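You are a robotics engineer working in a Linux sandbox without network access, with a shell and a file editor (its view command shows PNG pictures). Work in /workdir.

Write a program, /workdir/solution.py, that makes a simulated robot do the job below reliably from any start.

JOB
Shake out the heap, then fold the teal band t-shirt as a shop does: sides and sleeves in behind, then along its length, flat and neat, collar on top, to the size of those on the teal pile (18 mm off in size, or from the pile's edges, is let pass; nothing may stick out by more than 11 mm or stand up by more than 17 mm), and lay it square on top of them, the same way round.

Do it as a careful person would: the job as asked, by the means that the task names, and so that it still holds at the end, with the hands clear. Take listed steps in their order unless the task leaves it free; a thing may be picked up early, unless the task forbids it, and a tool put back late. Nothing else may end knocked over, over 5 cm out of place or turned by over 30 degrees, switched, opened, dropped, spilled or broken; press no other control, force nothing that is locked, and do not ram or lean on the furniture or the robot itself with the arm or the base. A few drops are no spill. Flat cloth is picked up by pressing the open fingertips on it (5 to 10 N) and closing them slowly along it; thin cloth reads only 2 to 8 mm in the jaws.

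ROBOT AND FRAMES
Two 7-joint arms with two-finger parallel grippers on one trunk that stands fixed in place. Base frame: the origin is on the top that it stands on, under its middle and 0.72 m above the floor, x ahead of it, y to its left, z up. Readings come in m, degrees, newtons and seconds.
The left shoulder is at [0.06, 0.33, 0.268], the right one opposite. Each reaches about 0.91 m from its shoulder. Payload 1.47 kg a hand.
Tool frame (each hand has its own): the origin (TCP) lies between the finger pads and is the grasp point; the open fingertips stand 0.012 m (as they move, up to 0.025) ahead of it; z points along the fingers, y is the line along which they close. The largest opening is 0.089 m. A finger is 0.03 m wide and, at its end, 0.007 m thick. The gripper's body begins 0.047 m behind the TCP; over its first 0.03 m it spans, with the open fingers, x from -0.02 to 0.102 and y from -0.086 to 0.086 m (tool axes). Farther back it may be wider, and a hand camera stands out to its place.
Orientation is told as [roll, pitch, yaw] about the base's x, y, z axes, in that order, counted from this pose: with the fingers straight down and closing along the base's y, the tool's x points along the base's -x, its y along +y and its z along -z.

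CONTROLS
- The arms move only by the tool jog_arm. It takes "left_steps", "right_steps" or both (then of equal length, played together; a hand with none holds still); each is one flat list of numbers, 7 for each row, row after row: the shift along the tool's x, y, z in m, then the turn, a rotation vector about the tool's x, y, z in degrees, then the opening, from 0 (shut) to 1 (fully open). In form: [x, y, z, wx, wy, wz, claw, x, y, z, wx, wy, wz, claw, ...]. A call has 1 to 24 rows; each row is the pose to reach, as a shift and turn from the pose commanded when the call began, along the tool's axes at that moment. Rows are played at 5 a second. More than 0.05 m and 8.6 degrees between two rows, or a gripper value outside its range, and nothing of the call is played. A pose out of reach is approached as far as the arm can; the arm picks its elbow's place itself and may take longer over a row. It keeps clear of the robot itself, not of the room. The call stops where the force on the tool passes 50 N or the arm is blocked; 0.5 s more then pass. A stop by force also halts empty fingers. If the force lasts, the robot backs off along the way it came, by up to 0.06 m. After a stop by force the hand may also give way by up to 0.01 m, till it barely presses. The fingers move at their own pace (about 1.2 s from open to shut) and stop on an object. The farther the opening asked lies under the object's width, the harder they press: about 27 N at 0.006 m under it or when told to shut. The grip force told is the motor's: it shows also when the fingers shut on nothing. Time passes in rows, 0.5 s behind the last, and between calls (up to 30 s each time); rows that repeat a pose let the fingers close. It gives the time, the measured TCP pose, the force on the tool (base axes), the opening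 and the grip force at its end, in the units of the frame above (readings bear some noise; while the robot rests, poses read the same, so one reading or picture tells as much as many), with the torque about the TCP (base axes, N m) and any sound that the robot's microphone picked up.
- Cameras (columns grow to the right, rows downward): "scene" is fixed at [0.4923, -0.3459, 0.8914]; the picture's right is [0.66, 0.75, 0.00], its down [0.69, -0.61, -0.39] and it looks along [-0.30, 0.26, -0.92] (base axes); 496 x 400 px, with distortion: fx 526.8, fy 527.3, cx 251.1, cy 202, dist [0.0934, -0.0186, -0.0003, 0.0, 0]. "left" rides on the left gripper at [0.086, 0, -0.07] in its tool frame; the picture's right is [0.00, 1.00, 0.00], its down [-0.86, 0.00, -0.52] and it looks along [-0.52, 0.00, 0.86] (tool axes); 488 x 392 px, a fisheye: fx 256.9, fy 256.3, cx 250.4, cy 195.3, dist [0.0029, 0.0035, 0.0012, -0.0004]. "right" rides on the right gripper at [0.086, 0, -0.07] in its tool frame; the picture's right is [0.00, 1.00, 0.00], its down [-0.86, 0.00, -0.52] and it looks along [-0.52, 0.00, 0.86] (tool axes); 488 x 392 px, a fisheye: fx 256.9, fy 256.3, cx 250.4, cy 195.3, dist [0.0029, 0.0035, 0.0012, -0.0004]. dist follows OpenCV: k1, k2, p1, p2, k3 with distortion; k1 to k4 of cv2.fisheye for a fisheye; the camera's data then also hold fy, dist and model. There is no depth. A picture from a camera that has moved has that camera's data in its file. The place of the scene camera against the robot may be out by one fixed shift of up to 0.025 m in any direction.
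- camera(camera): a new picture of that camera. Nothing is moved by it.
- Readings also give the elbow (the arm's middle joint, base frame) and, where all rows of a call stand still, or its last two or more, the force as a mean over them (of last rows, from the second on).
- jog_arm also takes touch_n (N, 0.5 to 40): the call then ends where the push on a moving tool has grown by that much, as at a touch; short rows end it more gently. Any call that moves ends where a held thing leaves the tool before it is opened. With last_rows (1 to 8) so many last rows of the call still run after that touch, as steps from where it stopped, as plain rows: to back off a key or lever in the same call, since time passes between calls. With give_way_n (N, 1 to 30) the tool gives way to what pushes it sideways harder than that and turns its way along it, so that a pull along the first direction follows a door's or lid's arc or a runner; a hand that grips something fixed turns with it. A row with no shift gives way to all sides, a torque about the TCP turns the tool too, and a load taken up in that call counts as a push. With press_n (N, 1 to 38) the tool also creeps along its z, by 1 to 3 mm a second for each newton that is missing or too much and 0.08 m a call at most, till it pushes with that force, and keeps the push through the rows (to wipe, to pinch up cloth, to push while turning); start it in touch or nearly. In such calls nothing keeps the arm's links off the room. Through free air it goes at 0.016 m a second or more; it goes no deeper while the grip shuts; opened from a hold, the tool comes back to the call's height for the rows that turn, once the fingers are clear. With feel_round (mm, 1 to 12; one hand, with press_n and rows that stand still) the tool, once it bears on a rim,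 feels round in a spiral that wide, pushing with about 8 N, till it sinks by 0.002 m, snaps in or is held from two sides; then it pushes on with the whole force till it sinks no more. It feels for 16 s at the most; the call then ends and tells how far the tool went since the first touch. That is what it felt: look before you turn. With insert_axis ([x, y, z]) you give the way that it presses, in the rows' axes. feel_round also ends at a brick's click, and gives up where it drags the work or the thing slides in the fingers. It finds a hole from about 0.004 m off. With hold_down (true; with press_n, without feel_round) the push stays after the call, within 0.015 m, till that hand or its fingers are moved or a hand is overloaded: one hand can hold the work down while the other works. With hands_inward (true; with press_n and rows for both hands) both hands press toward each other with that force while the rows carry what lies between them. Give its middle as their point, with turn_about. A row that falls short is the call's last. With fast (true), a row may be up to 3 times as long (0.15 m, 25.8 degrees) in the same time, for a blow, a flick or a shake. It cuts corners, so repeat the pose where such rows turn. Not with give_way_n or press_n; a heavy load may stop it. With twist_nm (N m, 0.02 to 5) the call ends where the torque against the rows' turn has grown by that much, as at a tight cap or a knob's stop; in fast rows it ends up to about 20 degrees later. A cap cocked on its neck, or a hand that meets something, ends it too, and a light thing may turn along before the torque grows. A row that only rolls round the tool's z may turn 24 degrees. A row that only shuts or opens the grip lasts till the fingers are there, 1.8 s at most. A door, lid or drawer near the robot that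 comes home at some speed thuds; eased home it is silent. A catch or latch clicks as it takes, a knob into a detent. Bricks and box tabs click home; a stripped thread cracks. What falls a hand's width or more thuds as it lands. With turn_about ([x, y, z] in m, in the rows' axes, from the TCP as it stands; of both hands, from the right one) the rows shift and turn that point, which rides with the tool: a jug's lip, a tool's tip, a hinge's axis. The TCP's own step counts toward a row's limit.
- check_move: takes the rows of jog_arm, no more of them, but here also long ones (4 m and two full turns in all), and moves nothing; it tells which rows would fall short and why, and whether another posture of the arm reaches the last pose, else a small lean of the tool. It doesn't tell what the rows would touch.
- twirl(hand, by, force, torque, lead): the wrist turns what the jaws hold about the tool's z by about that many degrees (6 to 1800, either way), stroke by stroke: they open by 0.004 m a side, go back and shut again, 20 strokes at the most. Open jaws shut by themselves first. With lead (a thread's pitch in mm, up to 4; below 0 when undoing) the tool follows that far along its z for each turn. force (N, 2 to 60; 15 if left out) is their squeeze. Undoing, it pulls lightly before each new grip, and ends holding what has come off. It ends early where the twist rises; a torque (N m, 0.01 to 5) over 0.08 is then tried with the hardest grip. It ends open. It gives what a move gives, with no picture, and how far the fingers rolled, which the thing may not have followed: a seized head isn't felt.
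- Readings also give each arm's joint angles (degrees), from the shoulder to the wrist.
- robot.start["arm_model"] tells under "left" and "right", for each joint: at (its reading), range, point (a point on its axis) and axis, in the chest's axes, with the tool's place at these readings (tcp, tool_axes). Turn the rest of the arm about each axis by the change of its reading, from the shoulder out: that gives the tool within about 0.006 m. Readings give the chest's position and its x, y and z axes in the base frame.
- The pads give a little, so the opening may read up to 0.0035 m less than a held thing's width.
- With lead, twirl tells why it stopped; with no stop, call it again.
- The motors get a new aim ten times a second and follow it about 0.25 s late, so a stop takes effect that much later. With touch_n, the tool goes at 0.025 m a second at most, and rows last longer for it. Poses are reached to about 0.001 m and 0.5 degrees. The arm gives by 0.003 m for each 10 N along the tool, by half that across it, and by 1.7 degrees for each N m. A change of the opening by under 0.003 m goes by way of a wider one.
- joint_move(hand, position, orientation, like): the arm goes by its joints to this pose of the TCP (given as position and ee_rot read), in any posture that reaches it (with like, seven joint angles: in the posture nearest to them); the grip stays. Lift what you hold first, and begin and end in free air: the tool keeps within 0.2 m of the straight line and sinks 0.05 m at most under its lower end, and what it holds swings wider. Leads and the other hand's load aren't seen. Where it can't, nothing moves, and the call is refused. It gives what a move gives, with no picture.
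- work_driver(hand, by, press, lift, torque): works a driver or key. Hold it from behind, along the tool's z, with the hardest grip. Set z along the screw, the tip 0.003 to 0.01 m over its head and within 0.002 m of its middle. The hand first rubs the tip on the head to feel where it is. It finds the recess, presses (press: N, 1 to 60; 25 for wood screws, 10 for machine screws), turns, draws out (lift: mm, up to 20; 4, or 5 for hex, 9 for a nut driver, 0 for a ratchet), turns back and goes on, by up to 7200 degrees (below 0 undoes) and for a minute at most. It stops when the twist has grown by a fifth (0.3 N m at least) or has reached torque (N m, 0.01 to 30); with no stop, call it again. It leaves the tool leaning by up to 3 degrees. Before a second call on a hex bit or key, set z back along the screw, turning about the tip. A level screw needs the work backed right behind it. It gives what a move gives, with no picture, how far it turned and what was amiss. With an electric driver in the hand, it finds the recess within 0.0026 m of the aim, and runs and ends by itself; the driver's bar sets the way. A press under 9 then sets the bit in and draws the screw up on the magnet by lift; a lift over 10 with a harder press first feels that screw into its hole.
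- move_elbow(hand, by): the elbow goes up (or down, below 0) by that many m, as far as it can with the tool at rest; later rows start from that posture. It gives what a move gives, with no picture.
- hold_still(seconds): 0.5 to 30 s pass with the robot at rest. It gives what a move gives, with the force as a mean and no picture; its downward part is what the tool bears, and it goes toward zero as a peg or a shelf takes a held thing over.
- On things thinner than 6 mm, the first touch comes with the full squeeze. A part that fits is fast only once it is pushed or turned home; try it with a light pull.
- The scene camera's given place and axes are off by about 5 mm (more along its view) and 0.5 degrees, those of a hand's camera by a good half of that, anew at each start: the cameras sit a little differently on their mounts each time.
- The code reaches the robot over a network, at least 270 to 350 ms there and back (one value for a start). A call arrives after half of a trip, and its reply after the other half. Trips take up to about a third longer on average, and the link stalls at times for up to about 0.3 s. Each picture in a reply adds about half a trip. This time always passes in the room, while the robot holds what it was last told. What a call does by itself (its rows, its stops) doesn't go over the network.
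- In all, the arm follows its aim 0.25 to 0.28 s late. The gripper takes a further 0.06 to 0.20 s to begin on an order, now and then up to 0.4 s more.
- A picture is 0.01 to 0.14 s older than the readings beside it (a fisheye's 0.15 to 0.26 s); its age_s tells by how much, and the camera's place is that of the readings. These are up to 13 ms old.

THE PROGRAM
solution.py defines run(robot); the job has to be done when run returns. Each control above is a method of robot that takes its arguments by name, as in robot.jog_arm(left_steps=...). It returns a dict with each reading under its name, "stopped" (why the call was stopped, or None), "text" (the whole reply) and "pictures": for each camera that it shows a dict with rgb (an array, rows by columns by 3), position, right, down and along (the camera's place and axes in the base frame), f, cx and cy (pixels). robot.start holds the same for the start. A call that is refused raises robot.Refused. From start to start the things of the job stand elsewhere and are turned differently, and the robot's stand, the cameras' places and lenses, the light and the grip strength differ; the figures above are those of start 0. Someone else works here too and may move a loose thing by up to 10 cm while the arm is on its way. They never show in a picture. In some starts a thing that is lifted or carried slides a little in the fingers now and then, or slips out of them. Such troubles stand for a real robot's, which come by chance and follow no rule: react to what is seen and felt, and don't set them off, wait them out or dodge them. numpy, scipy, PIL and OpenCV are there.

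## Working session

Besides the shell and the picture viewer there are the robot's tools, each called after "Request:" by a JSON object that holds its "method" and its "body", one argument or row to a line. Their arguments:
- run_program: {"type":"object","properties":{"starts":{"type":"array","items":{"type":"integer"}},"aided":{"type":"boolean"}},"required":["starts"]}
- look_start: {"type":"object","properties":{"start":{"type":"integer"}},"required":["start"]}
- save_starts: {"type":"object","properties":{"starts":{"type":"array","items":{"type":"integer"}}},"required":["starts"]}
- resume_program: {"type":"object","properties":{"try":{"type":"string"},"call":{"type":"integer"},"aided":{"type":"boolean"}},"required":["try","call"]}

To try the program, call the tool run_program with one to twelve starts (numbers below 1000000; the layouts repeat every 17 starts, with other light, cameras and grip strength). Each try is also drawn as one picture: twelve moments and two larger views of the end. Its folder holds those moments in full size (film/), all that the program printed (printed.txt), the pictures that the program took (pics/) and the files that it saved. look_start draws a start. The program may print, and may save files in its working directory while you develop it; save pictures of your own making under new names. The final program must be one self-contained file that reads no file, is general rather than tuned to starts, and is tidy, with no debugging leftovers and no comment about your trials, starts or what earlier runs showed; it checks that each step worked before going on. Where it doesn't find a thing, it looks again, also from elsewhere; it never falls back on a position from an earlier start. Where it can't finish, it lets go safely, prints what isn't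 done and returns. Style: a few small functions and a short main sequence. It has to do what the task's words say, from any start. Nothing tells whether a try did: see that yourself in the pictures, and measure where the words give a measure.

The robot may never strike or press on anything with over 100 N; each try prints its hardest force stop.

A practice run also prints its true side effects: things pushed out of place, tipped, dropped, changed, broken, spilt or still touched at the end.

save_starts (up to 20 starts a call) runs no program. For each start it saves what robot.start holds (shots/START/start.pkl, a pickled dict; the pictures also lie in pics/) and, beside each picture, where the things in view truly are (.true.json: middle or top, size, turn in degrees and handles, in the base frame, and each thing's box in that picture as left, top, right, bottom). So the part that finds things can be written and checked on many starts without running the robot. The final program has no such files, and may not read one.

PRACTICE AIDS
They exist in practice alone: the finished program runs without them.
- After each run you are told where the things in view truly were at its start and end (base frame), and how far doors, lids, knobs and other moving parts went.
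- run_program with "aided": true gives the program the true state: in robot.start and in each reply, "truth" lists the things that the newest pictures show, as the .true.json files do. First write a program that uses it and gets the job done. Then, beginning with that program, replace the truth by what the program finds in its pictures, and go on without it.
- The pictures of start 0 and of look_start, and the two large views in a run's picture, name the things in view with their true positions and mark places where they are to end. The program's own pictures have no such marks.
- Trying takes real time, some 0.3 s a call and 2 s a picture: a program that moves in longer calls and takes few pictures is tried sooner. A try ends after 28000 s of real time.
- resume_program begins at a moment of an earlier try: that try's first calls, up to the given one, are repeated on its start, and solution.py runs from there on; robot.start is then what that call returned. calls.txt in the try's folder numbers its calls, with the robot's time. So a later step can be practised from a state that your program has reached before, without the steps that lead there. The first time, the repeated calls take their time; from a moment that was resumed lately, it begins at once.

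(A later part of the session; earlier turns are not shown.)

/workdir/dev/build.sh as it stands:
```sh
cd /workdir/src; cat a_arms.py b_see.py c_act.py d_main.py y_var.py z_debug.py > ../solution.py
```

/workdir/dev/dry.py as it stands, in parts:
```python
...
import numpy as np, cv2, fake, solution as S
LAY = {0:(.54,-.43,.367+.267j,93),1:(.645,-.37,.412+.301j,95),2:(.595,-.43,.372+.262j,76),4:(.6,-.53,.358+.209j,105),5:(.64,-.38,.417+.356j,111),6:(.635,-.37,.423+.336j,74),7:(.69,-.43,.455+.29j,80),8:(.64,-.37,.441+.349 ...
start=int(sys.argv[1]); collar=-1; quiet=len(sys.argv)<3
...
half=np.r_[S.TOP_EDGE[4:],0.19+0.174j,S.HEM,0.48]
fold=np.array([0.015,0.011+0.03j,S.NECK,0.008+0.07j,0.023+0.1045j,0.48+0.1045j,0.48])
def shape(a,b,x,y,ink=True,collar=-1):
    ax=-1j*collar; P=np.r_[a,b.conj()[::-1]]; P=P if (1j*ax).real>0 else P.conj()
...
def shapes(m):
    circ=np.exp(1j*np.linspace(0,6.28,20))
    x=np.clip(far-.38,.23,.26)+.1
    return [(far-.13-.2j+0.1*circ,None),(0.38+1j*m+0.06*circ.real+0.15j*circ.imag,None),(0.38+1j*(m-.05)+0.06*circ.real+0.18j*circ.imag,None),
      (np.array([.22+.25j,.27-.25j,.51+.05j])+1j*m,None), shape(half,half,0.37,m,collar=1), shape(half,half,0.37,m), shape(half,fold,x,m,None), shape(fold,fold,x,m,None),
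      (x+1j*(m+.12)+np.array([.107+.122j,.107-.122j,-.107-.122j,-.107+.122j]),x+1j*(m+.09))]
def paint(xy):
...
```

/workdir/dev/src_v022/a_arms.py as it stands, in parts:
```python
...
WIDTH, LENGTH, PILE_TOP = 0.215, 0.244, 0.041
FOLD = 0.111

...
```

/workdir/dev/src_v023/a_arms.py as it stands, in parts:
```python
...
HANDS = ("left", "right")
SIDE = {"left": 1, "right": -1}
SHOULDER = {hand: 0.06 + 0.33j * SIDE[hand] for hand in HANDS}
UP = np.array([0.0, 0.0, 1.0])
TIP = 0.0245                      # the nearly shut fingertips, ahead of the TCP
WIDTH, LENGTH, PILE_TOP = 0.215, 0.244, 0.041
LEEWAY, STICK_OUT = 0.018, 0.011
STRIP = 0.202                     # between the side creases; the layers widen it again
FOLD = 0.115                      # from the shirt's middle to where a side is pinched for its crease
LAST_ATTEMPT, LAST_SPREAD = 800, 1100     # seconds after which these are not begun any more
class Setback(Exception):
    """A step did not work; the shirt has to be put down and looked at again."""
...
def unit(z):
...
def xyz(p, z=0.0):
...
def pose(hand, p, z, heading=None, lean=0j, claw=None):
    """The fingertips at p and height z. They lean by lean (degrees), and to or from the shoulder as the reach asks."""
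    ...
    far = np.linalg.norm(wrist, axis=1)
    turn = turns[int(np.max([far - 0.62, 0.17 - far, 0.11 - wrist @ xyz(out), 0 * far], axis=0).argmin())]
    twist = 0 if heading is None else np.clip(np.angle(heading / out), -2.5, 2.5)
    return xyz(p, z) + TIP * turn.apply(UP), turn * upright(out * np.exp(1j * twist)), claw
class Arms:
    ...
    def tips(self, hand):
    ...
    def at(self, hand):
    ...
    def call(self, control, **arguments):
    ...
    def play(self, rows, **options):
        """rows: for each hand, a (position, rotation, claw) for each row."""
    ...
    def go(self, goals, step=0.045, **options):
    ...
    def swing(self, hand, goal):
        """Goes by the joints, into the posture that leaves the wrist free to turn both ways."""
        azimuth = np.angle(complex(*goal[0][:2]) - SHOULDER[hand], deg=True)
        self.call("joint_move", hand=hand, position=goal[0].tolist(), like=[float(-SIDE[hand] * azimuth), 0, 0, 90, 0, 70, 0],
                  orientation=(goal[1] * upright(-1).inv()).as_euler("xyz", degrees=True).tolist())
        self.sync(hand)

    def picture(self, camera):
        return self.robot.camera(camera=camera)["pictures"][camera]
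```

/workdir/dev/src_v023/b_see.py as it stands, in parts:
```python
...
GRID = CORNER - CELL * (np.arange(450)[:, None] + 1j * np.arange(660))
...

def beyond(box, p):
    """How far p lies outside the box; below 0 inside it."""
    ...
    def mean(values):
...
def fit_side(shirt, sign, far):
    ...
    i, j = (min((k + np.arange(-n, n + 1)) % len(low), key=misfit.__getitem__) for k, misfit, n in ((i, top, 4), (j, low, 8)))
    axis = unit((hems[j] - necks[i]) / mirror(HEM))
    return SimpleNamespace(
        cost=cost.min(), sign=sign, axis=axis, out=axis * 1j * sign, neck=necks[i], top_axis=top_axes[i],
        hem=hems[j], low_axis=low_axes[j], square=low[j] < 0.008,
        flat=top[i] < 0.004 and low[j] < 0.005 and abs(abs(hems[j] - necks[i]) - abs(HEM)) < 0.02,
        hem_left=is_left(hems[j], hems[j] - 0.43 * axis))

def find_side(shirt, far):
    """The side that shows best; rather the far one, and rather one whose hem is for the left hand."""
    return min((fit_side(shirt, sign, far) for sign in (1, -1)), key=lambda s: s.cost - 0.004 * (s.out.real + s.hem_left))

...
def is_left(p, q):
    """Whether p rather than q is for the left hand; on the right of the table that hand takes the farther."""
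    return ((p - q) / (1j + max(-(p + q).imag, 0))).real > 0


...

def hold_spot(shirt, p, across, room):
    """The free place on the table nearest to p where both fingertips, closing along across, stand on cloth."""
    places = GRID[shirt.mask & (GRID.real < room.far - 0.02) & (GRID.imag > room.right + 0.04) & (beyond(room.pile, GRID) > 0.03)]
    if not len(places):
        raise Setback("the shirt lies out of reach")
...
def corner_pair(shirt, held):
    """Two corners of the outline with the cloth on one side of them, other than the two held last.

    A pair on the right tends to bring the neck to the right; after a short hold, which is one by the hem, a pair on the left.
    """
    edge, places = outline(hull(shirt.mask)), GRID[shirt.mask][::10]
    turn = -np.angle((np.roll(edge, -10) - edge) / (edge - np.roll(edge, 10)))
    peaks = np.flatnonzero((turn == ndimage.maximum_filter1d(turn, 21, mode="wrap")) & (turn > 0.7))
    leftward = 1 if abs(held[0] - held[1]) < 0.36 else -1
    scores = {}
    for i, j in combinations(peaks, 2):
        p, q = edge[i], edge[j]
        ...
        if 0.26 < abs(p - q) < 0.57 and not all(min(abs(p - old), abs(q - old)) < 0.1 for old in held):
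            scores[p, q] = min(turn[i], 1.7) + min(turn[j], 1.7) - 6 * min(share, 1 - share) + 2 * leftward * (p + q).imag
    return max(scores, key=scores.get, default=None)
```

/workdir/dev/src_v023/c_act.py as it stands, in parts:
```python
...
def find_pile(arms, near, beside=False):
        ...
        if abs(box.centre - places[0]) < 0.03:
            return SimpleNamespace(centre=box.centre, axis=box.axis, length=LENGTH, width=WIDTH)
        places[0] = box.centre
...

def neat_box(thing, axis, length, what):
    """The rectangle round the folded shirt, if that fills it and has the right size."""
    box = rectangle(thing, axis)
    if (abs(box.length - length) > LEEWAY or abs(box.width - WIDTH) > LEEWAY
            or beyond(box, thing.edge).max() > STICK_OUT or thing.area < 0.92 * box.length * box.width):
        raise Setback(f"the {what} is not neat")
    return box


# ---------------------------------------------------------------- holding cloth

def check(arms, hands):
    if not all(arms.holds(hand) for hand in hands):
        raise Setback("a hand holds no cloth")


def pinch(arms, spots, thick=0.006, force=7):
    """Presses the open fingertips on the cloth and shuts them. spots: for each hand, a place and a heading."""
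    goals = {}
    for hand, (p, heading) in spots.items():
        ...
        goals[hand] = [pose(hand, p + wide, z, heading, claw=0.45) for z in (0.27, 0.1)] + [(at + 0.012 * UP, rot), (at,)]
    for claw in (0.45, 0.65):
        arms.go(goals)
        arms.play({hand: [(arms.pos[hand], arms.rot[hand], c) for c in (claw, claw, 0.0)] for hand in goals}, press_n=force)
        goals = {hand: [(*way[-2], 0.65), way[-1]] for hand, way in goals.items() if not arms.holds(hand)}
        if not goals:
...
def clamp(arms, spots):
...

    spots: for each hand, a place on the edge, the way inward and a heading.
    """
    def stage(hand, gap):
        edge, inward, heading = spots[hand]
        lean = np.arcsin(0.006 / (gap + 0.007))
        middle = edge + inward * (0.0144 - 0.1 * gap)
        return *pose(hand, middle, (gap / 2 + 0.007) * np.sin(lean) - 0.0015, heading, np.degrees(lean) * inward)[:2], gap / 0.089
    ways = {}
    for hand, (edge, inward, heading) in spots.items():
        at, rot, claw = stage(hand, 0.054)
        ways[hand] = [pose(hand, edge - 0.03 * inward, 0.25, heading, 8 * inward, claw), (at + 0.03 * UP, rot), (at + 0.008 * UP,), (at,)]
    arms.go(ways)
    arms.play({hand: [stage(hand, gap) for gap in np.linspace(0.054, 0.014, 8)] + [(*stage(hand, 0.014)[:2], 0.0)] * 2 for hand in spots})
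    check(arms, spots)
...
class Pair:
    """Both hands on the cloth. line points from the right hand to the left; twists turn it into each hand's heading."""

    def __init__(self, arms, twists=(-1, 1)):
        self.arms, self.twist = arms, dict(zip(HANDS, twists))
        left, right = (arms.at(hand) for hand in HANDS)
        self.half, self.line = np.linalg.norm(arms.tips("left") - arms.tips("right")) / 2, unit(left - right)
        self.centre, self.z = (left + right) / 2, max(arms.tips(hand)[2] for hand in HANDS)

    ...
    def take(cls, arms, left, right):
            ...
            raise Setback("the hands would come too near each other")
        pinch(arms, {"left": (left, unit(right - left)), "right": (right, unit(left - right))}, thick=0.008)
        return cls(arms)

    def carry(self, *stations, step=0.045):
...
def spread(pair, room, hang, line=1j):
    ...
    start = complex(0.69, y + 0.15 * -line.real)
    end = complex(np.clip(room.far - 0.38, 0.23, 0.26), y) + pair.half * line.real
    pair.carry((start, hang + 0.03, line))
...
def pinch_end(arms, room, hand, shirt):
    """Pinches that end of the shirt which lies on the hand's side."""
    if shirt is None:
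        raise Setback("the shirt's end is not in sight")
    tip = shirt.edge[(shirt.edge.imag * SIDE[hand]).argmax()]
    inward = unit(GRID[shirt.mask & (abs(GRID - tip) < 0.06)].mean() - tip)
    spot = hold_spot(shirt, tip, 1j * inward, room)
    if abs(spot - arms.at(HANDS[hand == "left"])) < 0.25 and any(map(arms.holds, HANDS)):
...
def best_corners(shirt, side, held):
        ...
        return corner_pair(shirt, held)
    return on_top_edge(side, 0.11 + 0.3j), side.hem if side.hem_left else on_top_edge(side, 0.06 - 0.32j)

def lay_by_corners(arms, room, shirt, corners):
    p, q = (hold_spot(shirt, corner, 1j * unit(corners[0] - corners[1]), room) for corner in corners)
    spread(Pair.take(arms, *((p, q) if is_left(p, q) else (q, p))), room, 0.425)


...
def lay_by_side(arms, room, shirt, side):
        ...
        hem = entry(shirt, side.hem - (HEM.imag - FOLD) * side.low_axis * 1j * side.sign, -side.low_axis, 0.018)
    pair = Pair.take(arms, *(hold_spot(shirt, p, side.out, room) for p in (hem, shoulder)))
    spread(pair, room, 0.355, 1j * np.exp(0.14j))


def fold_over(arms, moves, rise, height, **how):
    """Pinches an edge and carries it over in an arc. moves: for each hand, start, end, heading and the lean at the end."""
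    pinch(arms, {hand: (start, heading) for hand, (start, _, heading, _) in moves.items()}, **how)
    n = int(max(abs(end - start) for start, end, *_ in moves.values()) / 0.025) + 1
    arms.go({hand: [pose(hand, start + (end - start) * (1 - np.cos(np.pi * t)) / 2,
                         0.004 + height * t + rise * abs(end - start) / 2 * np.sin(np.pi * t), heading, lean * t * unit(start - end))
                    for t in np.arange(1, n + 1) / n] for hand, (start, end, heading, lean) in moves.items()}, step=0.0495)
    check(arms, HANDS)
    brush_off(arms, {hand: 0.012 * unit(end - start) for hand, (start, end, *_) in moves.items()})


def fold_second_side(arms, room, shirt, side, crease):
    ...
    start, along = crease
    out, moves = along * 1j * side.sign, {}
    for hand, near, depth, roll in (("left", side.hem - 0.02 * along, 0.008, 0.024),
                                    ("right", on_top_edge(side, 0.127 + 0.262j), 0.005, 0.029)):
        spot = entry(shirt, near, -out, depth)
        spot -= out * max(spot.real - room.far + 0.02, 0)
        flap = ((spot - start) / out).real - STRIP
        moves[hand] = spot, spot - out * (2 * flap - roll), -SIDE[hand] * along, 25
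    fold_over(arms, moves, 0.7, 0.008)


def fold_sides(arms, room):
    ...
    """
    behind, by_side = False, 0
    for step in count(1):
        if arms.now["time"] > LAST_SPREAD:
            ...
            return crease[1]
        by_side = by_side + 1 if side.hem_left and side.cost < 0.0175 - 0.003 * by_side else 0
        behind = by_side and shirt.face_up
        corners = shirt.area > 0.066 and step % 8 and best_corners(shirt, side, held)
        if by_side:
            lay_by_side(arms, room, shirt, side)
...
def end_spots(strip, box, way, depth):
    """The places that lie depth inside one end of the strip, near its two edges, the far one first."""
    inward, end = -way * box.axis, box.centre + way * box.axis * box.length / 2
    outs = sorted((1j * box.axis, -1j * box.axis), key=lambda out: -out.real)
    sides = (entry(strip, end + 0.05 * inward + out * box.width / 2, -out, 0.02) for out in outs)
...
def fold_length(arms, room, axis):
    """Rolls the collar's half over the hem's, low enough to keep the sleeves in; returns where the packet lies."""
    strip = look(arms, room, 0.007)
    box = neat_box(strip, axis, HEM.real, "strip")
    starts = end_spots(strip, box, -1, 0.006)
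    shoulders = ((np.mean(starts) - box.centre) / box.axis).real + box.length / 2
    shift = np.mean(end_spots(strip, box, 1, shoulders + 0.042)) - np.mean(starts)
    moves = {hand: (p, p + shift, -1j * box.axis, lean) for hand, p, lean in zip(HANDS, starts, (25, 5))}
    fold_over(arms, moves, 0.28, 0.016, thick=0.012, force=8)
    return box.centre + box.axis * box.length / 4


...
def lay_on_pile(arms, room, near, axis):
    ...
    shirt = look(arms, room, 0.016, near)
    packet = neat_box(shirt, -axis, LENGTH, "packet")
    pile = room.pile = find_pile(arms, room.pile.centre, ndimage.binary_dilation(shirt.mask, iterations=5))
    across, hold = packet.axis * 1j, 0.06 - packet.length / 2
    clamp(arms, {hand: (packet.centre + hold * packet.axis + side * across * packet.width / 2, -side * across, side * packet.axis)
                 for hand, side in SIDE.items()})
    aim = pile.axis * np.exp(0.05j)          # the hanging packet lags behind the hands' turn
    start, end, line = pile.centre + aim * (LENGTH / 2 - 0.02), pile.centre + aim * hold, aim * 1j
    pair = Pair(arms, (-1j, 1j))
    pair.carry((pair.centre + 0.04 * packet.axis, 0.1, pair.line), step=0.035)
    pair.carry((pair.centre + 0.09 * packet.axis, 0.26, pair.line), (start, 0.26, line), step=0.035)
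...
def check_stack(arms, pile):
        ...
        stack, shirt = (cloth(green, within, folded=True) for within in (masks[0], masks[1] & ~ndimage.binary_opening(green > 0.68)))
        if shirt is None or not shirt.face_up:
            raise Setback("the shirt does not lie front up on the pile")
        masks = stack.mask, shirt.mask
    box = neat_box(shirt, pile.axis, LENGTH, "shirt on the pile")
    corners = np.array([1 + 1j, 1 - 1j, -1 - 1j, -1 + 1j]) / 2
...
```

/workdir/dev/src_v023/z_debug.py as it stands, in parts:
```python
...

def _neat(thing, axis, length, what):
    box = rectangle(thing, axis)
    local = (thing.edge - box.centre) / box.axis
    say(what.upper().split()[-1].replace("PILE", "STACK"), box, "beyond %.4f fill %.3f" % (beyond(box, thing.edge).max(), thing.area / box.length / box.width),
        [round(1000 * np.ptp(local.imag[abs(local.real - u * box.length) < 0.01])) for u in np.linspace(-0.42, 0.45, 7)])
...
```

```bash
cd /workdir; grep -h "joint_move" runs/023_start5[12]/log.txt | cut -c1-150 | head -8; python3 dev/lg.py 023 52 1 8 q
python3 - <<'E'
import re
def sub(path, pairs):
    s=open(path).read()
    for a,b in pairs:
        assert s.count(a)==1,(path,a,s.count(a))
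        s=s.replace(a,b)
    open(path,'w').write(s)

sub('src/a_arms.py',[
("WIDTH, LENGTH, PILE_TOP = 0.215, 0.244, 0.041\nLEEWAY, STICK_OUT = 0.018, 0.011\nSTRIP = 0.202 ","WIDTH, LENGTH, PILE_TOP = 0.21, 0.239, 0.041\nLEEWAY, STICK_OUT = 0.017, 0.011\nSTRIP = 0.199 "),
("FOLD = 0.115 ","FOLD = 0.111 "),
("TIP = 0.0245 ","REACH = 0.81                      # from a shoulder to the farthest place where cloth can be pinched\nTIP = 0.0245 "),
("far - 0.62,","far - 0.633,"),
("-2.5, 2.5)","-2.88, 2.88)"),
('''        """Goes by the joints, into the posture that leaves the wrist free to turn both ways."""
        azimuth = np.angle(complex(*goal[0][:2]) - SHOULDER[hand], deg=True)
        self.call("joint_move", hand=hand, position=goal[0].tolist(), like=[float(-SIDE[hand] * azimuth), 0, 0, 90, 0, 70, 0],
''','''        """Goes by the joints, into the posture with the elbow up."""
        out = complex(*goal[0][:2]) - SHOULDER[hand]
        azimuth, twist = (SIDE[hand] * np.angle([out, complex(*goal[1].apply([1, 0, 0])[:2]) / out], deg=True)).tolist()
        self.call("joint_move", hand=hand, position=goal[0].tolist(), like=[-azimuth, 0, 0, 90, 0, 70, twist],
'''),
('''    def picture(self''','''    def approach(self, goals):
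        """As go, but by the joints to each hand's first goal, so that the elbows keep out of each other's way."""
        for hand in sorted(goals, key=SIDE.get):
            with suppress(Setback):
                self.swing(hand, goals[hand][0])
        self.go(goals)

    def picture(self'''),
])

sub('src/b_see.py',[
('''    axis = unit((hems[j] - necks[i]) / mirror(HEM))
''','''    axis = unit((hems[j] - necks[i]) / mirror(HEM))
    shoulder = hems[j] - 0.43 * axis
'''),
("hem_left=is_left(hems[j], hems[j] - 0.43 * axis))","neck_left=is_left(shoulder, hems[j]) and abs(shoulder - SHOULDER[\"left\"]) < REACH)"),
("one whose hem is for the left hand","one whose shoulder is for the left hand"),
("s.hem_left","s.neck_left"),
('''    """Whether p rather than q is for the left hand; on the right of the table that hand takes the farther."""
    return ((p - q) / (1j + max(-(p + q).imag, 0))).real > 0
''','''    """Whether the left hand can take p and the right hand q without the arms crossing."""
    return sum(SIDE[hand] * (abs(p - shoulder) - abs(q - shoulder)) for hand, shoulder in SHOULDER.items()) < 0.06
'''),
('''def hold_spot(shirt, p, across, room):
    """The free place on the table nearest to p where both fingertips, closing along across, stand on cloth."""
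    places = GRID[shirt.mask & (GRID.real < room.far - 0.02) & (GRID.imag > room.right + 0.04) & (beyond(room.pile, GRID) > 0.03)]
''','''def hold_spot(room, shirt, hand, p, across):
    """The free place on the table nearest to p where both fingertips, closing along across, stand on cloth."""
    free = (GRID.real < room.far - 0.02) & (GRID.imag > room.right + 0.04) & (beyond(room.pile, GRID) > 0.03)
    places = GRID[shirt.mask & free & (abs(GRID - SHOULDER[hand]) < REACH)]
'''),
('''    """Two corners of the outline with the cloth on one side of them, other than the two held last.

    A pair on the right tends to bring the neck to the right; after a short hold, which is one by the hem, a pair on the left.
    """
''','''    """Two corners of the outline with the cloth on one side of them, other than the two held last.

    Rather a pair on the left, and its leftmost first: that tends to bring a sleeve into the left hand.
    """
'''),
("    leftward = 1 if abs(held[0] - held[1]) < 0.36 else -1\n",""),
("combinations(peaks, 2)","combinations(sorted(peaks, key=lambda k: -edge[k].imag), 2)"),
("2 * leftward * (p + q).imag","2 * (p + q).imag"),
('''def beyond(box, p):''','''def print_place(thing, box):
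    """Where the print begins below the collar, in the box's axes."""
    local = (thing.ink - box.centre) / box.axis
    return complex(np.percentile(local.real, 10), np.median(local.imag))


def beyond(box, p):'''),
])

sub('src/c_act.py',[
("length=LENGTH, width=WIDTH)","length=LENGTH, width=WIDTH, print=print_place(pile, box))"),
('''def neat_box(thing, axis, length, what):''','''def neat_box(thing, axis, length, width, what):'''),
("abs(box.width - WIDTH) > LEEWAY","abs(box.width - width) > LEEWAY"),
('''    return box


# ---------------------------------------------------------------- holding cloth''','''    return box


def neat_packet(thing, axis, pile, what):
    """The same for a shirt that has to look like those on the pile."""
    box = neat_box(thing, axis, pile.length, pile.width, what)
    off = print_place(thing, box) - pile.print if thing.face_up else np.inf
    if abs(off.real) > 0.03 or abs(off.imag) > LEEWAY:
        raise Setback(f"the {what} does not show its front as the pile does")
    return box


# ---------------------------------------------------------------- holding cloth'''),
('''    for claw in (0.45, 0.65):
        arms.go(goals)
        arms.play({hand: [(arms.pos[hand], arms.rot[hand], c) for c in (claw, claw, 0.0)] for hand in goals}, press_n=force)
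''','''    for claw, move in ((0.45, arms.approach), (0.65, arms.go)):
        move(goals)
        arms.play({hand: [(arms.pos[hand], arms.rot[hand], c) for c in [claw] * 7 + [0.0]] for hand in goals}, press_n=force)
'''),
("    arms.go(ways)\n","    arms.approach(ways)\n"),
('''        pinch(arms, {"left": (left, unit(right - left)), "right": (right, unit(left - right))}, thick=0.008)
        return cls(arms)
''','''        line, spots = unit(left - right), {}
        for hand, p in zip(HANDS, (left, right)):
            out = p - SHOULDER[hand]
            spots[hand] = p, unit(out) if abs(out) > 0.745 else -SIDE[hand] * line      # a leaning hand closes across its lean
        pinch(arms, spots, thick=0.008)
        return cls(arms, [heading / line for _, heading in spots.values()])
'''),
("hold_spot(shirt, tip, 1j * inward, room)","hold_spot(room, shirt, hand, tip, 1j * inward)"),
("end = complex(np.clip(room.far - 0.38, 0.23, 0.26), y)","end = complex(np.clip(room.far - 0.37, 0.24, 0.27), y)"),
("side.hem if side.hem_left else","side.hem if side.neck_left else"),
('''    p, q = (hold_spot(shirt, corner, 1j * unit(corners[0] - corners[1]), room) for corner in corners)
    spread(Pair.take(arms, *((p, q) if is_left(p, q) else (q, p))), room, 0.425)
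''','''    left, right = corners if is_left(*corners) else corners[::-1]
    spots = (hold_spot(room, shirt, hand, p, 1j * unit(left - right)) for hand, p in zip(HANDS, (left, right)))
    spread(Pair.take(arms, *spots), room, 0.425)
'''),
("(hold_spot(shirt, p, side.out, room) for p in (hem, shoulder)))","(hold_spot(room, shirt, hand, p, side.out) for hand, p in zip(HANDS, (shoulder, hem))))"),
("1j * np.exp(0.14j)","1j * np.exp(0.06j)"),
('''def fold_over(arms, moves, rise, height, **how):
    """Pinches an edge and carries it over in an arc. moves: for each hand, start, end, heading and the lean at the end."""
    pinch(arms, {hand: (start, heading) for hand, (start, _, heading, _) in moves.items()}, **how)
    n = int(max(abs(end - start) for start, end, *_ in moves.values()) / 0.025) + 1
    arms.go({hand: [pose(hand, start + (end - start) * (1 - np.cos(np.pi * t)) / 2,
                         0.004 + height * t + rise * abs(end - start) / 2 * np.sin(np.pi * t), heading, lean * t * unit(start - end))
                    for t in np.arange(1, n + 1) / n] for hand, (start, end, heading, lean) in moves.items()}, step=0.0495)
    check(arms, HANDS)
    brush_off(arms, {hand: 0.012 * unit(end - start) for hand, (start, end, *_) in moves.items()})
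''','''def fold_over(arms, shifts, leans, rise, height):
    """Carries the edge that the hands hold over in an arc, by their shifts, and lays it down at height."""
    n, goals = int(max(map(abs, shifts)) / 0.025) + 1, {}
    for hand, shift, lean in zip(HANDS, shifts, leans):
        start, z, heading = arms.at(hand), arms.tips(hand)[2], arms.heading(hand)
        goals[hand] = [pose(hand, start + shift * (1 - np.cos(np.pi * t)) / 2,
                            z * (1 - t) ** 2 + height * t + rise * abs(shift) * np.sin(np.pi * t), heading, -lean * t * unit(shift))
                       for t in np.arange(1, n + 1) / n]
    arms.go(goals, step=0.0495)
    check(arms, HANDS)
    brush_off(arms, {hand: 0.012 * unit(shift) for hand, shift in zip(HANDS, shifts)})
'''),
('''    out, moves = along * 1j * side.sign, {}
    for hand, near, depth, roll in (("left", side.hem - 0.02 * along, 0.008, 0.024),
                                    ("right", on_top_edge(side, 0.127 + 0.262j), 0.005, 0.029)):
''','''    out, spots, shifts = along * 1j * side.sign, {}, []
    for hand, near, depth, roll in (("left", on_top_edge(side, 0.127 + 0.262j), 0.005, 0.029),
                                    ("right", side.hem - 0.02 * along, 0.008, 0.024)):
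'''),
('''        moves[hand] = spot, spot - out * (2 * flap - roll), -SIDE[hand] * along, 25
    fold_over(arms, moves, 0.7, 0.008)
''','''        spots[hand] = spot, SIDE[hand] * along
        shifts.append(-out * (2 * flap - roll))
    pinch(arms, spots)
    fold_over(arms, shifts, (25, 25), 0.36, 0.012)
'''),
("    behind, by_side = False, 0\n","    behind, by_side, by_corners = False, 0, 0\n"),
('''side.hem_left and side.cost < 0.0175 - 0.003 * by_side''','''side.neck_left and side.cost < 0.022 - 0.004 * by_side'''),
('''        corners = shirt.area > 0.066 and step % 8 and best_corners(shirt, side, held)
''','''        corners = not by_side and by_corners < 6 and shirt.area > 0.066 and best_corners(shirt, side, held)
        by_corners = by_corners + 1 if corners else 0
'''),
("the far one first","the near one first"),
("key=lambda out: -out.real)","key=lambda out: out.real)"),
('''    """Rolls the collar's half over the hem's, low enough to keep the sleeves in; returns where the packet lies."""
    strip = look(arms, room, 0.007)
    box = neat_box(strip, axis, HEM.real, "strip")
''','''    """Draws the strip to the middle and rolls the collar's half over the hem's, low enough to keep the sleeves in.

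    Returns where the packet lies.
    """
    strip = look(arms, room, 0.007)
    box = neat_box(strip, axis, HEM.real, STRIP, "strip")
'''),
('''shoulders + 0.042)) - np.mean(starts)
    moves = {hand: (p, p + shift, -1j * box.axis, lean) for hand, p, lean in zip(HANDS, starts, (25, 5))}
    fold_over(arms, moves, 0.28, 0.016, thick=0.012, force=8)
    return box.centre + box.axis * box.length / 4
''','''shoulders + 0.044)) - np.mean(starts)
    drag = -box.axis * max(min(0.01, room.middle + 0.22) - box.centre.imag, 0.04)
    pinch(arms, {hand: (p, 1j * box.axis) for hand, p in zip(HANDS, starts)}, thick=0.008, force=8)
    arms.go({hand: [pose(hand, p + way, PILE_TOP + 0.016, 1j * box.axis) for way in (-0.02 * box.axis, drag)]
             for hand, p in zip(HANDS, starts)}, step=0.025)
    fold_over(arms, (shift, shift), (12, 25), 0.14, 0.02)
    return box.centre + drag + box.axis * box.length / 4
'''),
('''neat_box(shirt, -axis, LENGTH, "packet")''','''neat_packet(shirt, -axis, room.pile, "packet")'''),
("-side * across, side * packet.axis)","-side * across, packet.axis)"),
('''    aim = pile.axis * np.exp(0.05j)          # the hanging packet lags behind the hands' turn
    start, end, line = pile.centre + aim * (LENGTH / 2 - 0.02), pile.centre + aim * hold, aim * 1j
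    pair = Pair(arms, (-1j, 1j))
''','''    start, end, line = pile.centre + pile.axis * (LENGTH / 2 - 0.02), pile.centre + pile.axis * hold, pile.axis * 1j
    pair = Pair(arms, (-1j, -1j))
'''),
('''neat_box(shirt, pile.axis, LENGTH, "shirt on the pile")''','''neat_packet(shirt, pile.axis, pile, "shirt on the pile")'''),
('''        if shirt is None or not shirt.face_up:
            raise Setback("the shirt does not lie front up on the pile")''','''        if shirt is None:
            raise Setback("the shirt does not lie on the pile")'''),
])
sub('src/z_debug.py',[
("def _neat(thing, axis, length, what):","def _neat(thing, axis, length, width, what):"),
('''thing.area / box.length / box.width),''','''thing.area / box.length / box.width), thing.face_up and print_place(thing, box),'''),
])
sub('dev/dry.py',[
("10:(.74,-.42,","10:(.69,-.43,"),("11:(.59,","11:(.55,"),("12:(.605,","12:(.55,"),
("def shape(a,b,x,y,ink=True,collar=-1):","def shape(a,b,x,y,ink=True,collar=1):"),
("shape(half,half,0.37,m,collar=1)","shape(half,half,0.37,m,collar=-1)"),
("x=np.clip(far-.38,.23,.26)+.1","x=np.clip(far-.37,.24,.27)+.085"),
("(x+1j*(m+.12)+np.array([.107+.122j,.107-.122j,-.107-.122j,-.107+.122j]),x+1j*(m+.09))","(x-.095j+np.array([.107+.122j,.107-.122j,-.107-.122j,-.107+.122j]),x-.055j)"),
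("0.023+0.1045j,0.48+0.1045j","0.023+0.1j,0.48+0.1j"),
])
E
sh dev/build.sh; for s in 0 4 9; do echo == $s; python3 dev/dry.py $s; done
```

```text
  [   4] t=3.8 #1 joint_move    R [0.3539, -0.3004, 0.4543] F[-0.3, 0.1, -0.1] w88.9 q[5, -41, 0, 118, 0, 89, -1]
  [   8] t=7.3 #2 joint_move    L [0.3543, 0.252, 0.4235] F[0.0, 0.7, -0.2] w88.9 q[14, -42, 0, 124, 0, 84, 0]
  [1135] t=94.5 #33 joint_move    L [0.2953, 0.3294, 0.4241] F[-0.1, 0.0, 0.2] w89.0 q[-1, -52, 0, 127, 0, 94, 0]
  [1136] t=95.6 #34 joint_move    R [0.2951, -0.4966, 0.4237] F[-1.1, -0.3, 0.1] w88.8 q[-33, -45, -1, 125, -1, 86, 1]
  [2827] t=254.1 #88 joint_move    L [0.2964, 0.3293, 0.4239] F[0.2, 0.0, -0.3] w88.9 q[0, -52, 0, 127, 0, 94, 0]
  [2830] t=256.5 #89 joint_move    R [0.2957, -0.496, 0.4235] F[-0.9, 0.1, -0.3] w88.4 q[-34, -45, 0, 126, 0, 85, 1]
  [2883] t=285.7 #101 joint_move    L [0.2951, 0.3303, 0.4244] F[-0.3, -0.7, 0.0] w88.8 q[0, -52, 0, 127, 0, 94, 0]
  [2884] t=286.8 #102 joint_move    R [0.2949, -0.4969, 0.4243] F[0.0, 0.5, -0.6] w88.7 q[-34, -45, -1, 125, -1, 86, 1]
t=3.6 #1 joint_move    R [0.354,-0.300,0.453] F[0.4,0.5,1.0] w89.0 q[6,-41,0,118,0,89,0]
t=7.3 #2 joint_move    L [0.354,0.251,0.423] F[-0.3,0.7,0.3] w88.8 q[14,-42,0,124,0,84,-1]
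t=9.3 #4 3   L [0.464,0.283,0.423] F[0.0,0.3,1.1] w88.8 q[10,-23,-3,111,-2,78,1]
t=11.2 #6 3   L [0.375,0.305,0.423] F[-0.4,-0.7,0.4] w88.8 q[9,-40,-2,123,-2,83,2]
  pile {'centre': (0.409+0.302j),'axis': (0.995+0.095j),'length': 0.244,'width': 0.215}
SHAKE
t=13.6 #8 5   L [0.294,0.329,0.423] F[0.1,0.7,0.3] w88.8 q[6,-52,-3,127,-3,94,4] R [0.364,-0.153,0.504] F[0.2,0.1,0.3] w89.0 q[15,-28,9,100,6,93,-5]
== 0
SHAKE call 2 t 3
CORNERS call 27 t 67
CORNERS call 37 t 92
SIDE call 47 t 117
FOLD call 57 t 140
STRIP beyond 0.0032 fill 1.002 call 62 t 153
  !! arms close call 63 row 6 -0.001 [0.25 0.1  0.04] [0.41 0.1  0.04]
  !! arms close call 63 row 7 -0.001 [0.25 0.1  0.03] [0.41 0.1  0.03]
  !! arms close call 64 row 0 -0.001 [0.25 0.1  0.03] [0.41 0.1  0.03]
  !! arms close call 64 row 2 -0.001 [0.25 0.1  0.03] [0.41 0.1  0.03]
  !! arms close call 64 row 4 -0.001 [0.25 0.1  0.03] [0.41 0.1  0.03]
  !! arms close call 64 row 6 -0.001 [0.25 0.1  0.03] [0.41 0.1  0.03]
  !! arms close call 64 row 7 -0.001 [0.25 0.1  0.03] [0.41 0.1  0.03]
  !! arms close call 65 row 0 -0.001 [0.25 0.11 0.05] [0.41 0.1  0.05]
  !! arms close call 65 row 2 -0.001 [0.25 0.12 0.08] [0.41 0.12 0.08]
  !! arms close call 65 row 4 -0.005 [0.25 0.16 0.08] [0.41 0.16 0.08]
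  !! arms close call 65 row 6 -0.008 [0.25 0.21 0.08] [0.41 0.21 0.08]
  !! arms close call 65 row 7 -0.009 [0.25 0.23 0.08] [0.41 0.23 0.08]
  !! arms close call 66 row 0 -0.008 [0.25 0.23 0.09] [0.41 0.23 0.09]
  !! arms close call 66 row 2 -0.001 [0.25 0.2  0.1 ] [0.41 0.2  0.1 ]
  !! arms close call 66 row 4 -0.001 [0.25 0.15 0.1 ] [0.41 0.15 0.1 ]
  !! arms close call 66 row 6 -0.001 [0.25 0.09 0.11] [0.41 0.08 0.11]
  !! arms close call 66 row 8 -0.0 [0.25 0.01 0.1 ] [0.41 0.01 0.1 ]
  !! arms close call 66 row 10 0.0 [ 0.25 -0.06  0.09] [ 0.41 -0.07  0.09]
  !! arms close call 66 row 12 0.001 [ 0.25 -0.12  0.08] [ 0.41 -0.13  0.08]
  !! arms close call 66 row 14 0.001 [ 0.25 -0.16  0.06] [ 0.41 -0.17  0.06]
  !! arms close call 66 row 16 0.002 [ 0.25 -0.17  0.04] [ 0.41 -0.18  0.04]
  !! arms close call 67 row 0 0.002 [ 0.25 -0.17  0.04] [ 0.41 -0.18  0.04]
  !! arms close call 67 row 2 0.002 [ 0.25 -0.19  0.07] [ 0.41 -0.19  0.07]
PACKET beyond 0.0000 fill 1.017 call 68 t 171
  !! J7 left 69 [ 77.   3.   1. 106.  -8.  69. 171.]
  !! J7 left 70 [ 73.  25.  -1. 120.  -9.  33. 170.]
  !! J7 left 71 [102.  28. -27. 123.  -8.  28. 175.]
PAT call 76 t 191
STACK beyond 0.0004 fill 1.008 call 80 t 206
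DONE call 80 t 206
time 206.19999999999996
== 4
SHAKE call 2 t 3
CORNERS call 27 t 68
CORNERS call 37 t 93
SIDE call 47 t 117
FOLD call 57 t 141
STRIP beyond 0.0031 fill 0.999 call 62 t 155
  !! arms close call 63 row 6 -0.0 [0.25 0.02 0.04] [0.41 0.02 0.04]
  !! arms close call 63 row 7 -0.0 [0.25 0.02 0.03] [0.41 0.02 0.03]
  !! arms close call 64 row 0 -0.0 [0.25 0.02 0.03] [0.41 0.02 0.03]
  !! arms close call 64 row 2 -0.0 [0.25 0.02 0.03] [0.41 0.02 0.03]
  !! arms close call 64 row 4 -0.0 [0.25 0.02 0.03] [0.41 0.02 0.03]
  !! arms close call 64 row 6 -0.0 [0.25 0.02 0.03] [0.41 0.02 0.03]
  !! arms close call 64 row 7 -0.0 [0.25 0.02 0.03] [0.41 0.02 0.03]
  !! arms close call 65 row 0 -0.0 [0.25 0.03 0.05] [0.41 0.03 0.05]
  !! arms close call 65 row 2 -0.0 [0.25 0.04 0.08] [0.41 0.04 0.08]
  !! arms close call 65 row 4 -0.002 [0.25 0.09 0.08] [0.41 0.09 0.08]
  !! arms close call 65 row 6 -0.004 [0.25 0.14 0.08] [0.41 0.14 0.08]
  !! arms close call 65 row 8 -0.006 [0.25 0.18 0.08] [0.41 0.18 0.08]
  !! arms close call 65 row 10 -0.008 [0.25 0.23 0.08] [0.41 0.23 0.08]
  !! arms close call 66 row 0 -0.006 [0.25 0.23 0.09] [0.41 0.23 0.09]
  !! arms close call 66 row 2 -0.0 [0.25 0.2  0.1 ] [0.41 0.2  0.1 ]
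  !! arms close call 66 row 4 -0.0 [0.25 0.14 0.1 ] [0.41 0.14 0.1 ]
  !! arms close call 66 row 6 0.0 [0.25 0.07 0.11] [0.41 0.07 0.11]
  !! arms close call 66 row 8 0.001 [ 0.25 -0.01  0.1 ] [ 0.41 -0.01  0.1 ]
  !! arms close call 66 row 10 0.001 [ 0.25 -0.08  0.09] [ 0.41 -0.09  0.09]
  !! arms close call 66 row 12 0.001 [ 0.25 -0.14  0.07] [ 0.41 -0.14  0.07]
  !! arms close call 66 row 14 0.002 [ 0.25 -0.17  0.05] [ 0.41 -0.17  0.05]
  !! arms close call 66 row 15 0.002 [ 0.25 -0.17  0.04] [ 0.41 -0.18  0.04]
  !! arms close call 67 row 0 0.002 [ 0.25 -0.17  0.04] [ 0.41 -0.18  0.04]
  !! arms close call 67 row 2 0.002 [ 0.25 -0.18  0.07] [ 0.41 -0.19  0.07]
PACKET beyond 0.0000 fill 1.017 call 68 t 173
  !! J7 left 69 [ 77.   3.   1. 106.  -8.  69. 171.]
  !! J7 left 70 [ 73.  25.  -1. 120.  -9.  33. 170.]
  !! J7 left 71 [102.  28. -27. 123.  -8.  28. 175.]
PAT call 76 t 193
STACK beyond 0.0002 fill 1.013 call 80 t 208
DONE call 80 t 208
time 207.99999999999997
== 9
SHAKE call 2 t 3
CORNERS call 27 t 68
CORNERS call 37 t 92
SIDE call 47 t 116
FOLD call 57 t 139
STRIP beyond 0.0036 fill 1.001 call 62 t 153
  !! arms close call 63 row 6 0.001 [0.28 0.15 0.04] [0.44 0.15 0.04]
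  !! arms close call 63 row 7 0.001 [0.28 0.15 0.03] [0.44 0.15 0.03]
  !! arms close call 64 row 0 0.001 [0.28 0.15 0.03] [0.44 0.15 0.03]
  !! arms close call 64 row 2 0.001 [0.28 0.15 0.03] [0.44 0.15 0.03]
  !! arms close call 64 row 4 0.001 [0.28 0.15 0.03] [0.44 0.15 0.03]
  !! arms close call 64 row 6 0.001 [0.28 0.15 0.03] [0.44 0.15 0.03]
  !! arms close call 64 row 7 0.001 [0.28 0.15 0.03] [0.44 0.15 0.03]
  !! arms close call 65 row 0 0.001 [0.28 0.16 0.05] [0.44 0.16 0.05]
  !! arms close call 65 row 2 0.001 [0.28 0.17 0.08] [0.44 0.17 0.08]
  !! arms close call 65 row 4 0.001 [0.28 0.21 0.08] [0.44 0.21 0.08]
  !! arms close call 65 row 5 0.001 [0.28 0.23 0.08] [0.44 0.23 0.08]
  !! arms close call 66 row 0 0.001 [0.28 0.23 0.09] [0.44 0.23 0.09]
  !! arms close call 66 row 2 0.001 [0.28 0.2  0.1 ] [0.44 0.2  0.1 ]
  !! arms close call 66 row 4 0.001 [0.28 0.14 0.1 ] [0.44 0.14 0.1 ]
  !! arms close call 66 row 6 0.001 [0.28 0.07 0.11] [0.44 0.07 0.11]
  !! arms close call 66 row 8 0.001 [ 0.28 -0.01  0.1 ] [ 0.44 -0.01  0.1 ]
  !! arms close call 66 row 10 0.002 [ 0.28 -0.08  0.09] [ 0.44 -0.08  0.09]
  !! arms close call 66 row 12 0.002 [ 0.28 -0.14  0.07] [ 0.44 -0.14  0.07]
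  !! arms close call 66 row 14 0.003 [ 0.27 -0.17  0.05] [ 0.44 -0.17  0.05]
  !! arms close call 66 row 15 0.003 [ 0.27 -0.17  0.04] [ 0.44 -0.18  0.04]
  !! arms close call 67 row 0 0.003 [ 0.27 -0.17  0.04] [ 0.44 -0.18  0.04]
  !! arms close call 67 row 2 0.003 [ 0.27 -0.18  0.07] [ 0.44 -0.19  0.07]
PACKET beyond 0.0000 fill 1.017 call 68 t 170
  !! J7 left 69 [ 74.   4.   1. 105.  -8.  69. 168.]
  !! J7 left 70 [ 70.  27.  -1. 118.  -9.  33. 166.]
  !! J7 left 71 [ 93.  28. -22. 121. -13.  28. 175.]
PAT call 76 t 192
STACK beyond 0.0002 fill 1.013 call 80 t 207
DONE call 80 t 207
time 207.19999999999996
```

```bash
cd /workdir; cat > /tmp/sw.py <<'E'
import sys; sys.path[:0]=['/workdir/dev','/workdir']
import numpy as np, kin, fake, solution as S
ax=np.exp(1j*np.radians(94))
for z,lean in ((0.25,8),(0.0,6),(0,17),(0.1,0)):
  p,R,_=S.pose('left',0.245-0.155j,z,ax,lean)
  pr,Rr,_=S.pose('right',0.425-0.145j,z,ax,-lean)
  qr,*_=kin.ik('right',pr,Rr,np.array([27,0,0,90,0,70,-67.]))
  for j7 in (163,100,0):
    q,e,er=kin.ik('left',p,R,np.array([69,0,0,90,0,70,163.]))
    like=np.array([69,0,0,90,0,70,j7*1.])
    for _ in range(30): q,e,er=kin.ik('left',p,R,q+(like-q)*0.2)
    print(z,lean,j7,q.round(),kin.fk('left',q)[2][3].round(2),round(e,4),'gap',fake.gap({'left':q,'right':qr}).round(3),qr.round())
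E
python3 /tmp/sw.py
```

```text
0.25 8 163 [ 72.   6.   1. 103.  -8.  69. 170.] [0.08 0.25 0.55] 0.0 gap 0.047 [ 26.  -7.  -1. 115.   3.  79. -70.]
0.25 8 100 [ 74.   6.  -1. 103.  -8.  69. 169.] [0.08 0.25 0.55] 0.0 gap 0.047 [ 26.  -7.  -1. 115.   3.  79. -70.]
0.25 8 0 [ 78.   6.  -6. 103.  -8.  69. 169.] [0.08 0.25 0.55] 0.0 gap 0.047 [ 26.  -7.  -1. 115.   3.  79. -70.]
0.0 6 163 [ 74.  26.  -3. 119.  -8.  33. 172.] [0.11 0.16 0.51] 0.0 gap 0.081 [ 25.  15.   1. 136.   4.  35. -72.]
0.0 6 100 [ 87.  27. -16. 119.   3.  32. 164.] [0.08 0.15 0.51] 0.0 gap 0.084 [ 25.  15.   1. 136.   4.  35. -72.]
0.0 6 0 [110.  34. -40. 118.  27.  36. 148.] [0.02 0.13 0.49] 0.0 gap 0.084 [ 25.  15.   1. 136.   4.  35. -72.]
0 17 163 [105.  30. -31. 122.  -3.  28. 175.] [0.04 0.14 0.5 ] 0.0 gap 0.111 [ 22.  21.   1. 125.   8.  50. -77.]
0 17 100 [105.  30. -31. 122.  -3.  28. 175.] [0.04 0.14 0.5 ] 0.0 gap 0.111 [ 22.  21.   1. 125.   8.  50. -77.]
0 17 0 [128.  43. -54. 121.  33.  33. 150.] [-0.05  0.13  0.46] 0.0 gap 0.111 [ 22.  21.   1. 125.   8.  50. -77.]
0.1 0 163 [ 69.  16.   0. 114.  -0.  50. 163.] [0.11 0.21 0.53] 0.0 gap 0.045 [ 27.  -3.  -0. 138.  -0.  44. -67.]
0.1 0 100 [ 76.  16.  -8. 114.   3.  50. 161.] [0.1  0.2  0.53] 0.0 gap 0.045 [ 27.  -3.  -0. 138.  -0.  44. -67.]
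0.1 0 0 [ 90.  17. -22. 114.   8.  50. 157.] [0.08 0.2  0.53] 0.0 gap 0.045 [ 27.  -3.  -0. 138.  -0.  44. -67.]
```

```bash
cd /workdir; cat > dev/sub.py <<'E'
def sub(path, pairs):
    path='/workdir/'+path; s=open(path).read()
    for a,b in pairs:
        assert s.count(a)==1,(path,a,s.count(a))
        s=s.replace(a,b)
    open(path,'w').write(s)
E
python3 - <<'E'
import sys; sys.path.insert(0,'dev')
from sub import sub
sub('src/c_act.py',[
('''line points from the right hand to the left; twists turn it into each hand's heading."""

    def __init__(self, arms, twists=(-1, 1)):
        self.arms, self.twist = arms, dict(zip(HANDS, twists))
        left, right = (arms.at(hand) for hand in HANDS)
        self.half, self.line = np.linalg.norm(arms.tips("left") - arms.tips("right")) / 2, unit(left - right)
''','''line points from the right hand to the left, and the hands turn with it."""

    def __init__(self, arms):
        left, right = (arms.at(hand) for hand in HANDS)
        self.half, self.line = np.linalg.norm(arms.tips("left") - arms.tips("right")) / 2, unit(left - right)
        self.arms, self.twist = arms, {hand: arms.heading(hand) / self.line for hand in HANDS}
'''),
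("return cls(arms, [heading / line for _, heading in spots.values()])","return cls(arms)"),
('''    pinch(arms, {hand: (p, 1j * box.axis) for hand, p in zip(HANDS, starts)}, thick=0.008, force=8)
    arms.go({hand: [pose(hand, p + way, PILE_TOP + 0.016, 1j * box.axis) for way in (-0.02 * box.axis, drag)]
             for hand, p in zip(HANDS, starts)}, step=0.025)
''','''    spots = {hand: (p, -1j * SIDE[hand] * box.axis) for hand, p in zip(HANDS, starts)}
    pinch(arms, spots, thick=0.008, force=8)
    arms.go({hand: [pose(hand, p + way, PILE_TOP + 0.016, heading) for way in (-0.02 * box.axis, drag)]
             for hand, (p, heading) in spots.items()}, step=0.025)
'''),
('''    clamp(arms, {hand: (packet.centre + hold * packet.axis + side * across * packet.width / 2, -side * across, packet.axis)
                 for hand, side in SIDE.items()})
''','''    clamp(arms, {hand: (packet.centre + hold * packet.axis + side * across * packet.width / 2, -side * across * np.exp(-0.24j * side))
                 for hand, side in SIDE.items()})
'''),
("    pair = Pair(arms, (-1j, -1j))\n","    pair = Pair(arms)\n"),
('''    spots: for each hand, a place on the edge, the way inward and a heading.
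''','''    spots: for each hand, a place on the edge and the way inward.
'''),
('''        edge, inward, heading = spots[hand]
''','''        edge, inward = spots[hand]
'''),
('''        return *pose(hand, middle, (gap / 2 + 0.007) * np.sin(lean) - 0.0015, heading, np.degrees(lean) * inward)[:2], gap / 0.089
''','''        z = (gap / 2 + 0.007) * np.sin(lean) - 0.0015
        return pose(hand, middle, z, 1j * SIDE[hand] * inward, np.degrees(lean) * inward, gap / 0.089)
'''),
('''    for hand, (edge, inward, heading) in spots.items():
        at, rot, claw = stage(hand, 0.054)
        ways[hand] = [pose(hand, edge - 0.03 * inward, 0.25, heading, 8 * inward, claw), (at + 0.03 * UP, rot), (at + 0.008 * UP,), (at,)]
''','''    for hand, (edge, inward) in spots.items():
        at, rot, claw = stage(hand, 0.054)
        ways[hand] = [(at + xyz(-0.03 * inward, 0.22), rot, claw), (at + 0.03 * UP,), (at + 0.008 * UP,), (at,)]
'''),
])
E
sh dev/build.sh; for s in 0 4 9 11; do echo == $s; python3 dev/dry.py $s; done
```

```text
== 0
SHAKE call 2 t 3
CORNERS call 27 t 67
CORNERS call 37 t 92
SIDE call 47 t 117
FOLD call 57 t 140
STRIP beyond 0.0032 fill 1.002 call 62 t 153
PACKET beyond 0.0000 fill 1.017 call 69 t 174
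  !! J7 left 72 [ 86.  24. -12. 125. -24.  24. 173.]
PAT call 77 t 194
STACK beyond 0.0004 fill 1.008 call 81 t 209
DONE call 81 t 209
time 209.04999999999995
== 4
SHAKE call 2 t 3
CORNERS call 27 t 68
CORNERS call 37 t 93
SIDE call 47 t 117
FOLD call 57 t 141
STRIP beyond 0.0031 fill 0.999 call 62 t 155
PACKET beyond 0.0000 fill 1.017 call 69 t 176
  !! J7 left 72 [ 86.  24. -12. 125. -24.  24. 173.]
PAT call 77 t 196
STACK beyond 0.0002 fill 1.013 call 81 t 211
DONE call 81 t 211
time 210.84999999999997
== 9
SHAKE call 2 t 3
CORNERS call 27 t 68
CORNERS call 37 t 92
SIDE call 47 t 116
FOLD call 57 t 139
STRIP beyond 0.0036 fill 1.001 call 62 t 153
  !! arms close call 67 row 2 0.019 [ 0.27 -0.18  0.07] [ 0.44 -0.19  0.07]
  !! IK call 68 row 20 left [0.284 0.191 0.389] 0.006 0.9 [ 175.  -91.  -18.  115.  -45.  160. -175.]
  !! IK call 68 row 22 left [0.288 0.237 0.4  ] 0.024 3.4 [ 175.  -91.  -11.  114.  -28.  165. -175.]
  !! IK call 68 row 23 left [0.29  0.26  0.406] 0.029 4.1 [ 175.  -91.   -8.  112.  -19.  168. -175.]
  !! J7 left 68 [ 175.  -91.   -8.  112.  -19.  168. -175.]
  !! IK call 69 row 0 left [0.292 0.284 0.412] 0.031 4.4 [ 175.  -90.   -6.  110.  -11.  170. -175.]
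  !! IK call 69 row 2 left [0.295 0.33  0.424] 0.03 3.9 [ 175.  -88.   -1.  105.    7.  174. -175.]
  !! J7 left 69 [ 175.  -88.   -1.  105.    7.  174. -175.]
  !! J7 left 69 [ 175.  -88.   -1.  105.    7.  174. -175.]
PACKET beyond 0.0000 fill 1.017 call 69 t 173
  !! IK call 70 row 0 left [0.337 0.332 0.424] 0.031 3.5 [ 175.  -89.   -2.  102.    8.  178. -175.]
  !! IK call 70 row 2 left [0.42  0.336 0.424] 0.094 6.5 [ 175.  -91.   -2.  101.    8.  178. -175.]
  !! IK call 70 row 4 left [0.504 0.34  0.424] 0.168 10.9 [ 175.  -93.   -2.   99.    8.  178. -175.]
  !! J7 left 70 [ 175.  -93.   -2.   99.    8.  178. -175.]
  !! J7 left 70 [ 175.  -93.   -2.   99.    8.  178. -175.]
  !! J7 left 70 [ 175.  -93.   -2.   99.    8.  178. -175.]
  !! J7 left 72 [ 82.  26. -12. 124. -23.  24. 168.]
PAT call 77 t 195
STACK beyond 0.0002 fill 1.014 call 81 t 210
DONE call 81 t 210
time 209.84999999999997
== 11
SHAKE call 2 t 3
CORNERS call 27 t 68
CORNERS call 37 t 92
SIDE call 47 t 117
FOLD call 57 t 140
STRIP beyond 0.0037 fill 0.999 call 62 t 154
PACKET beyond 0.0000 fill 1.017 call 69 t 174
  !! J7 left 72 [ 86.  24. -12. 125. -24.  24. 173.]
PAT call 77 t 195
STACK beyond 0.0002 fill 1.013 call 81 t 210
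DONE call 81 t 210
time 210.04999999999995
```

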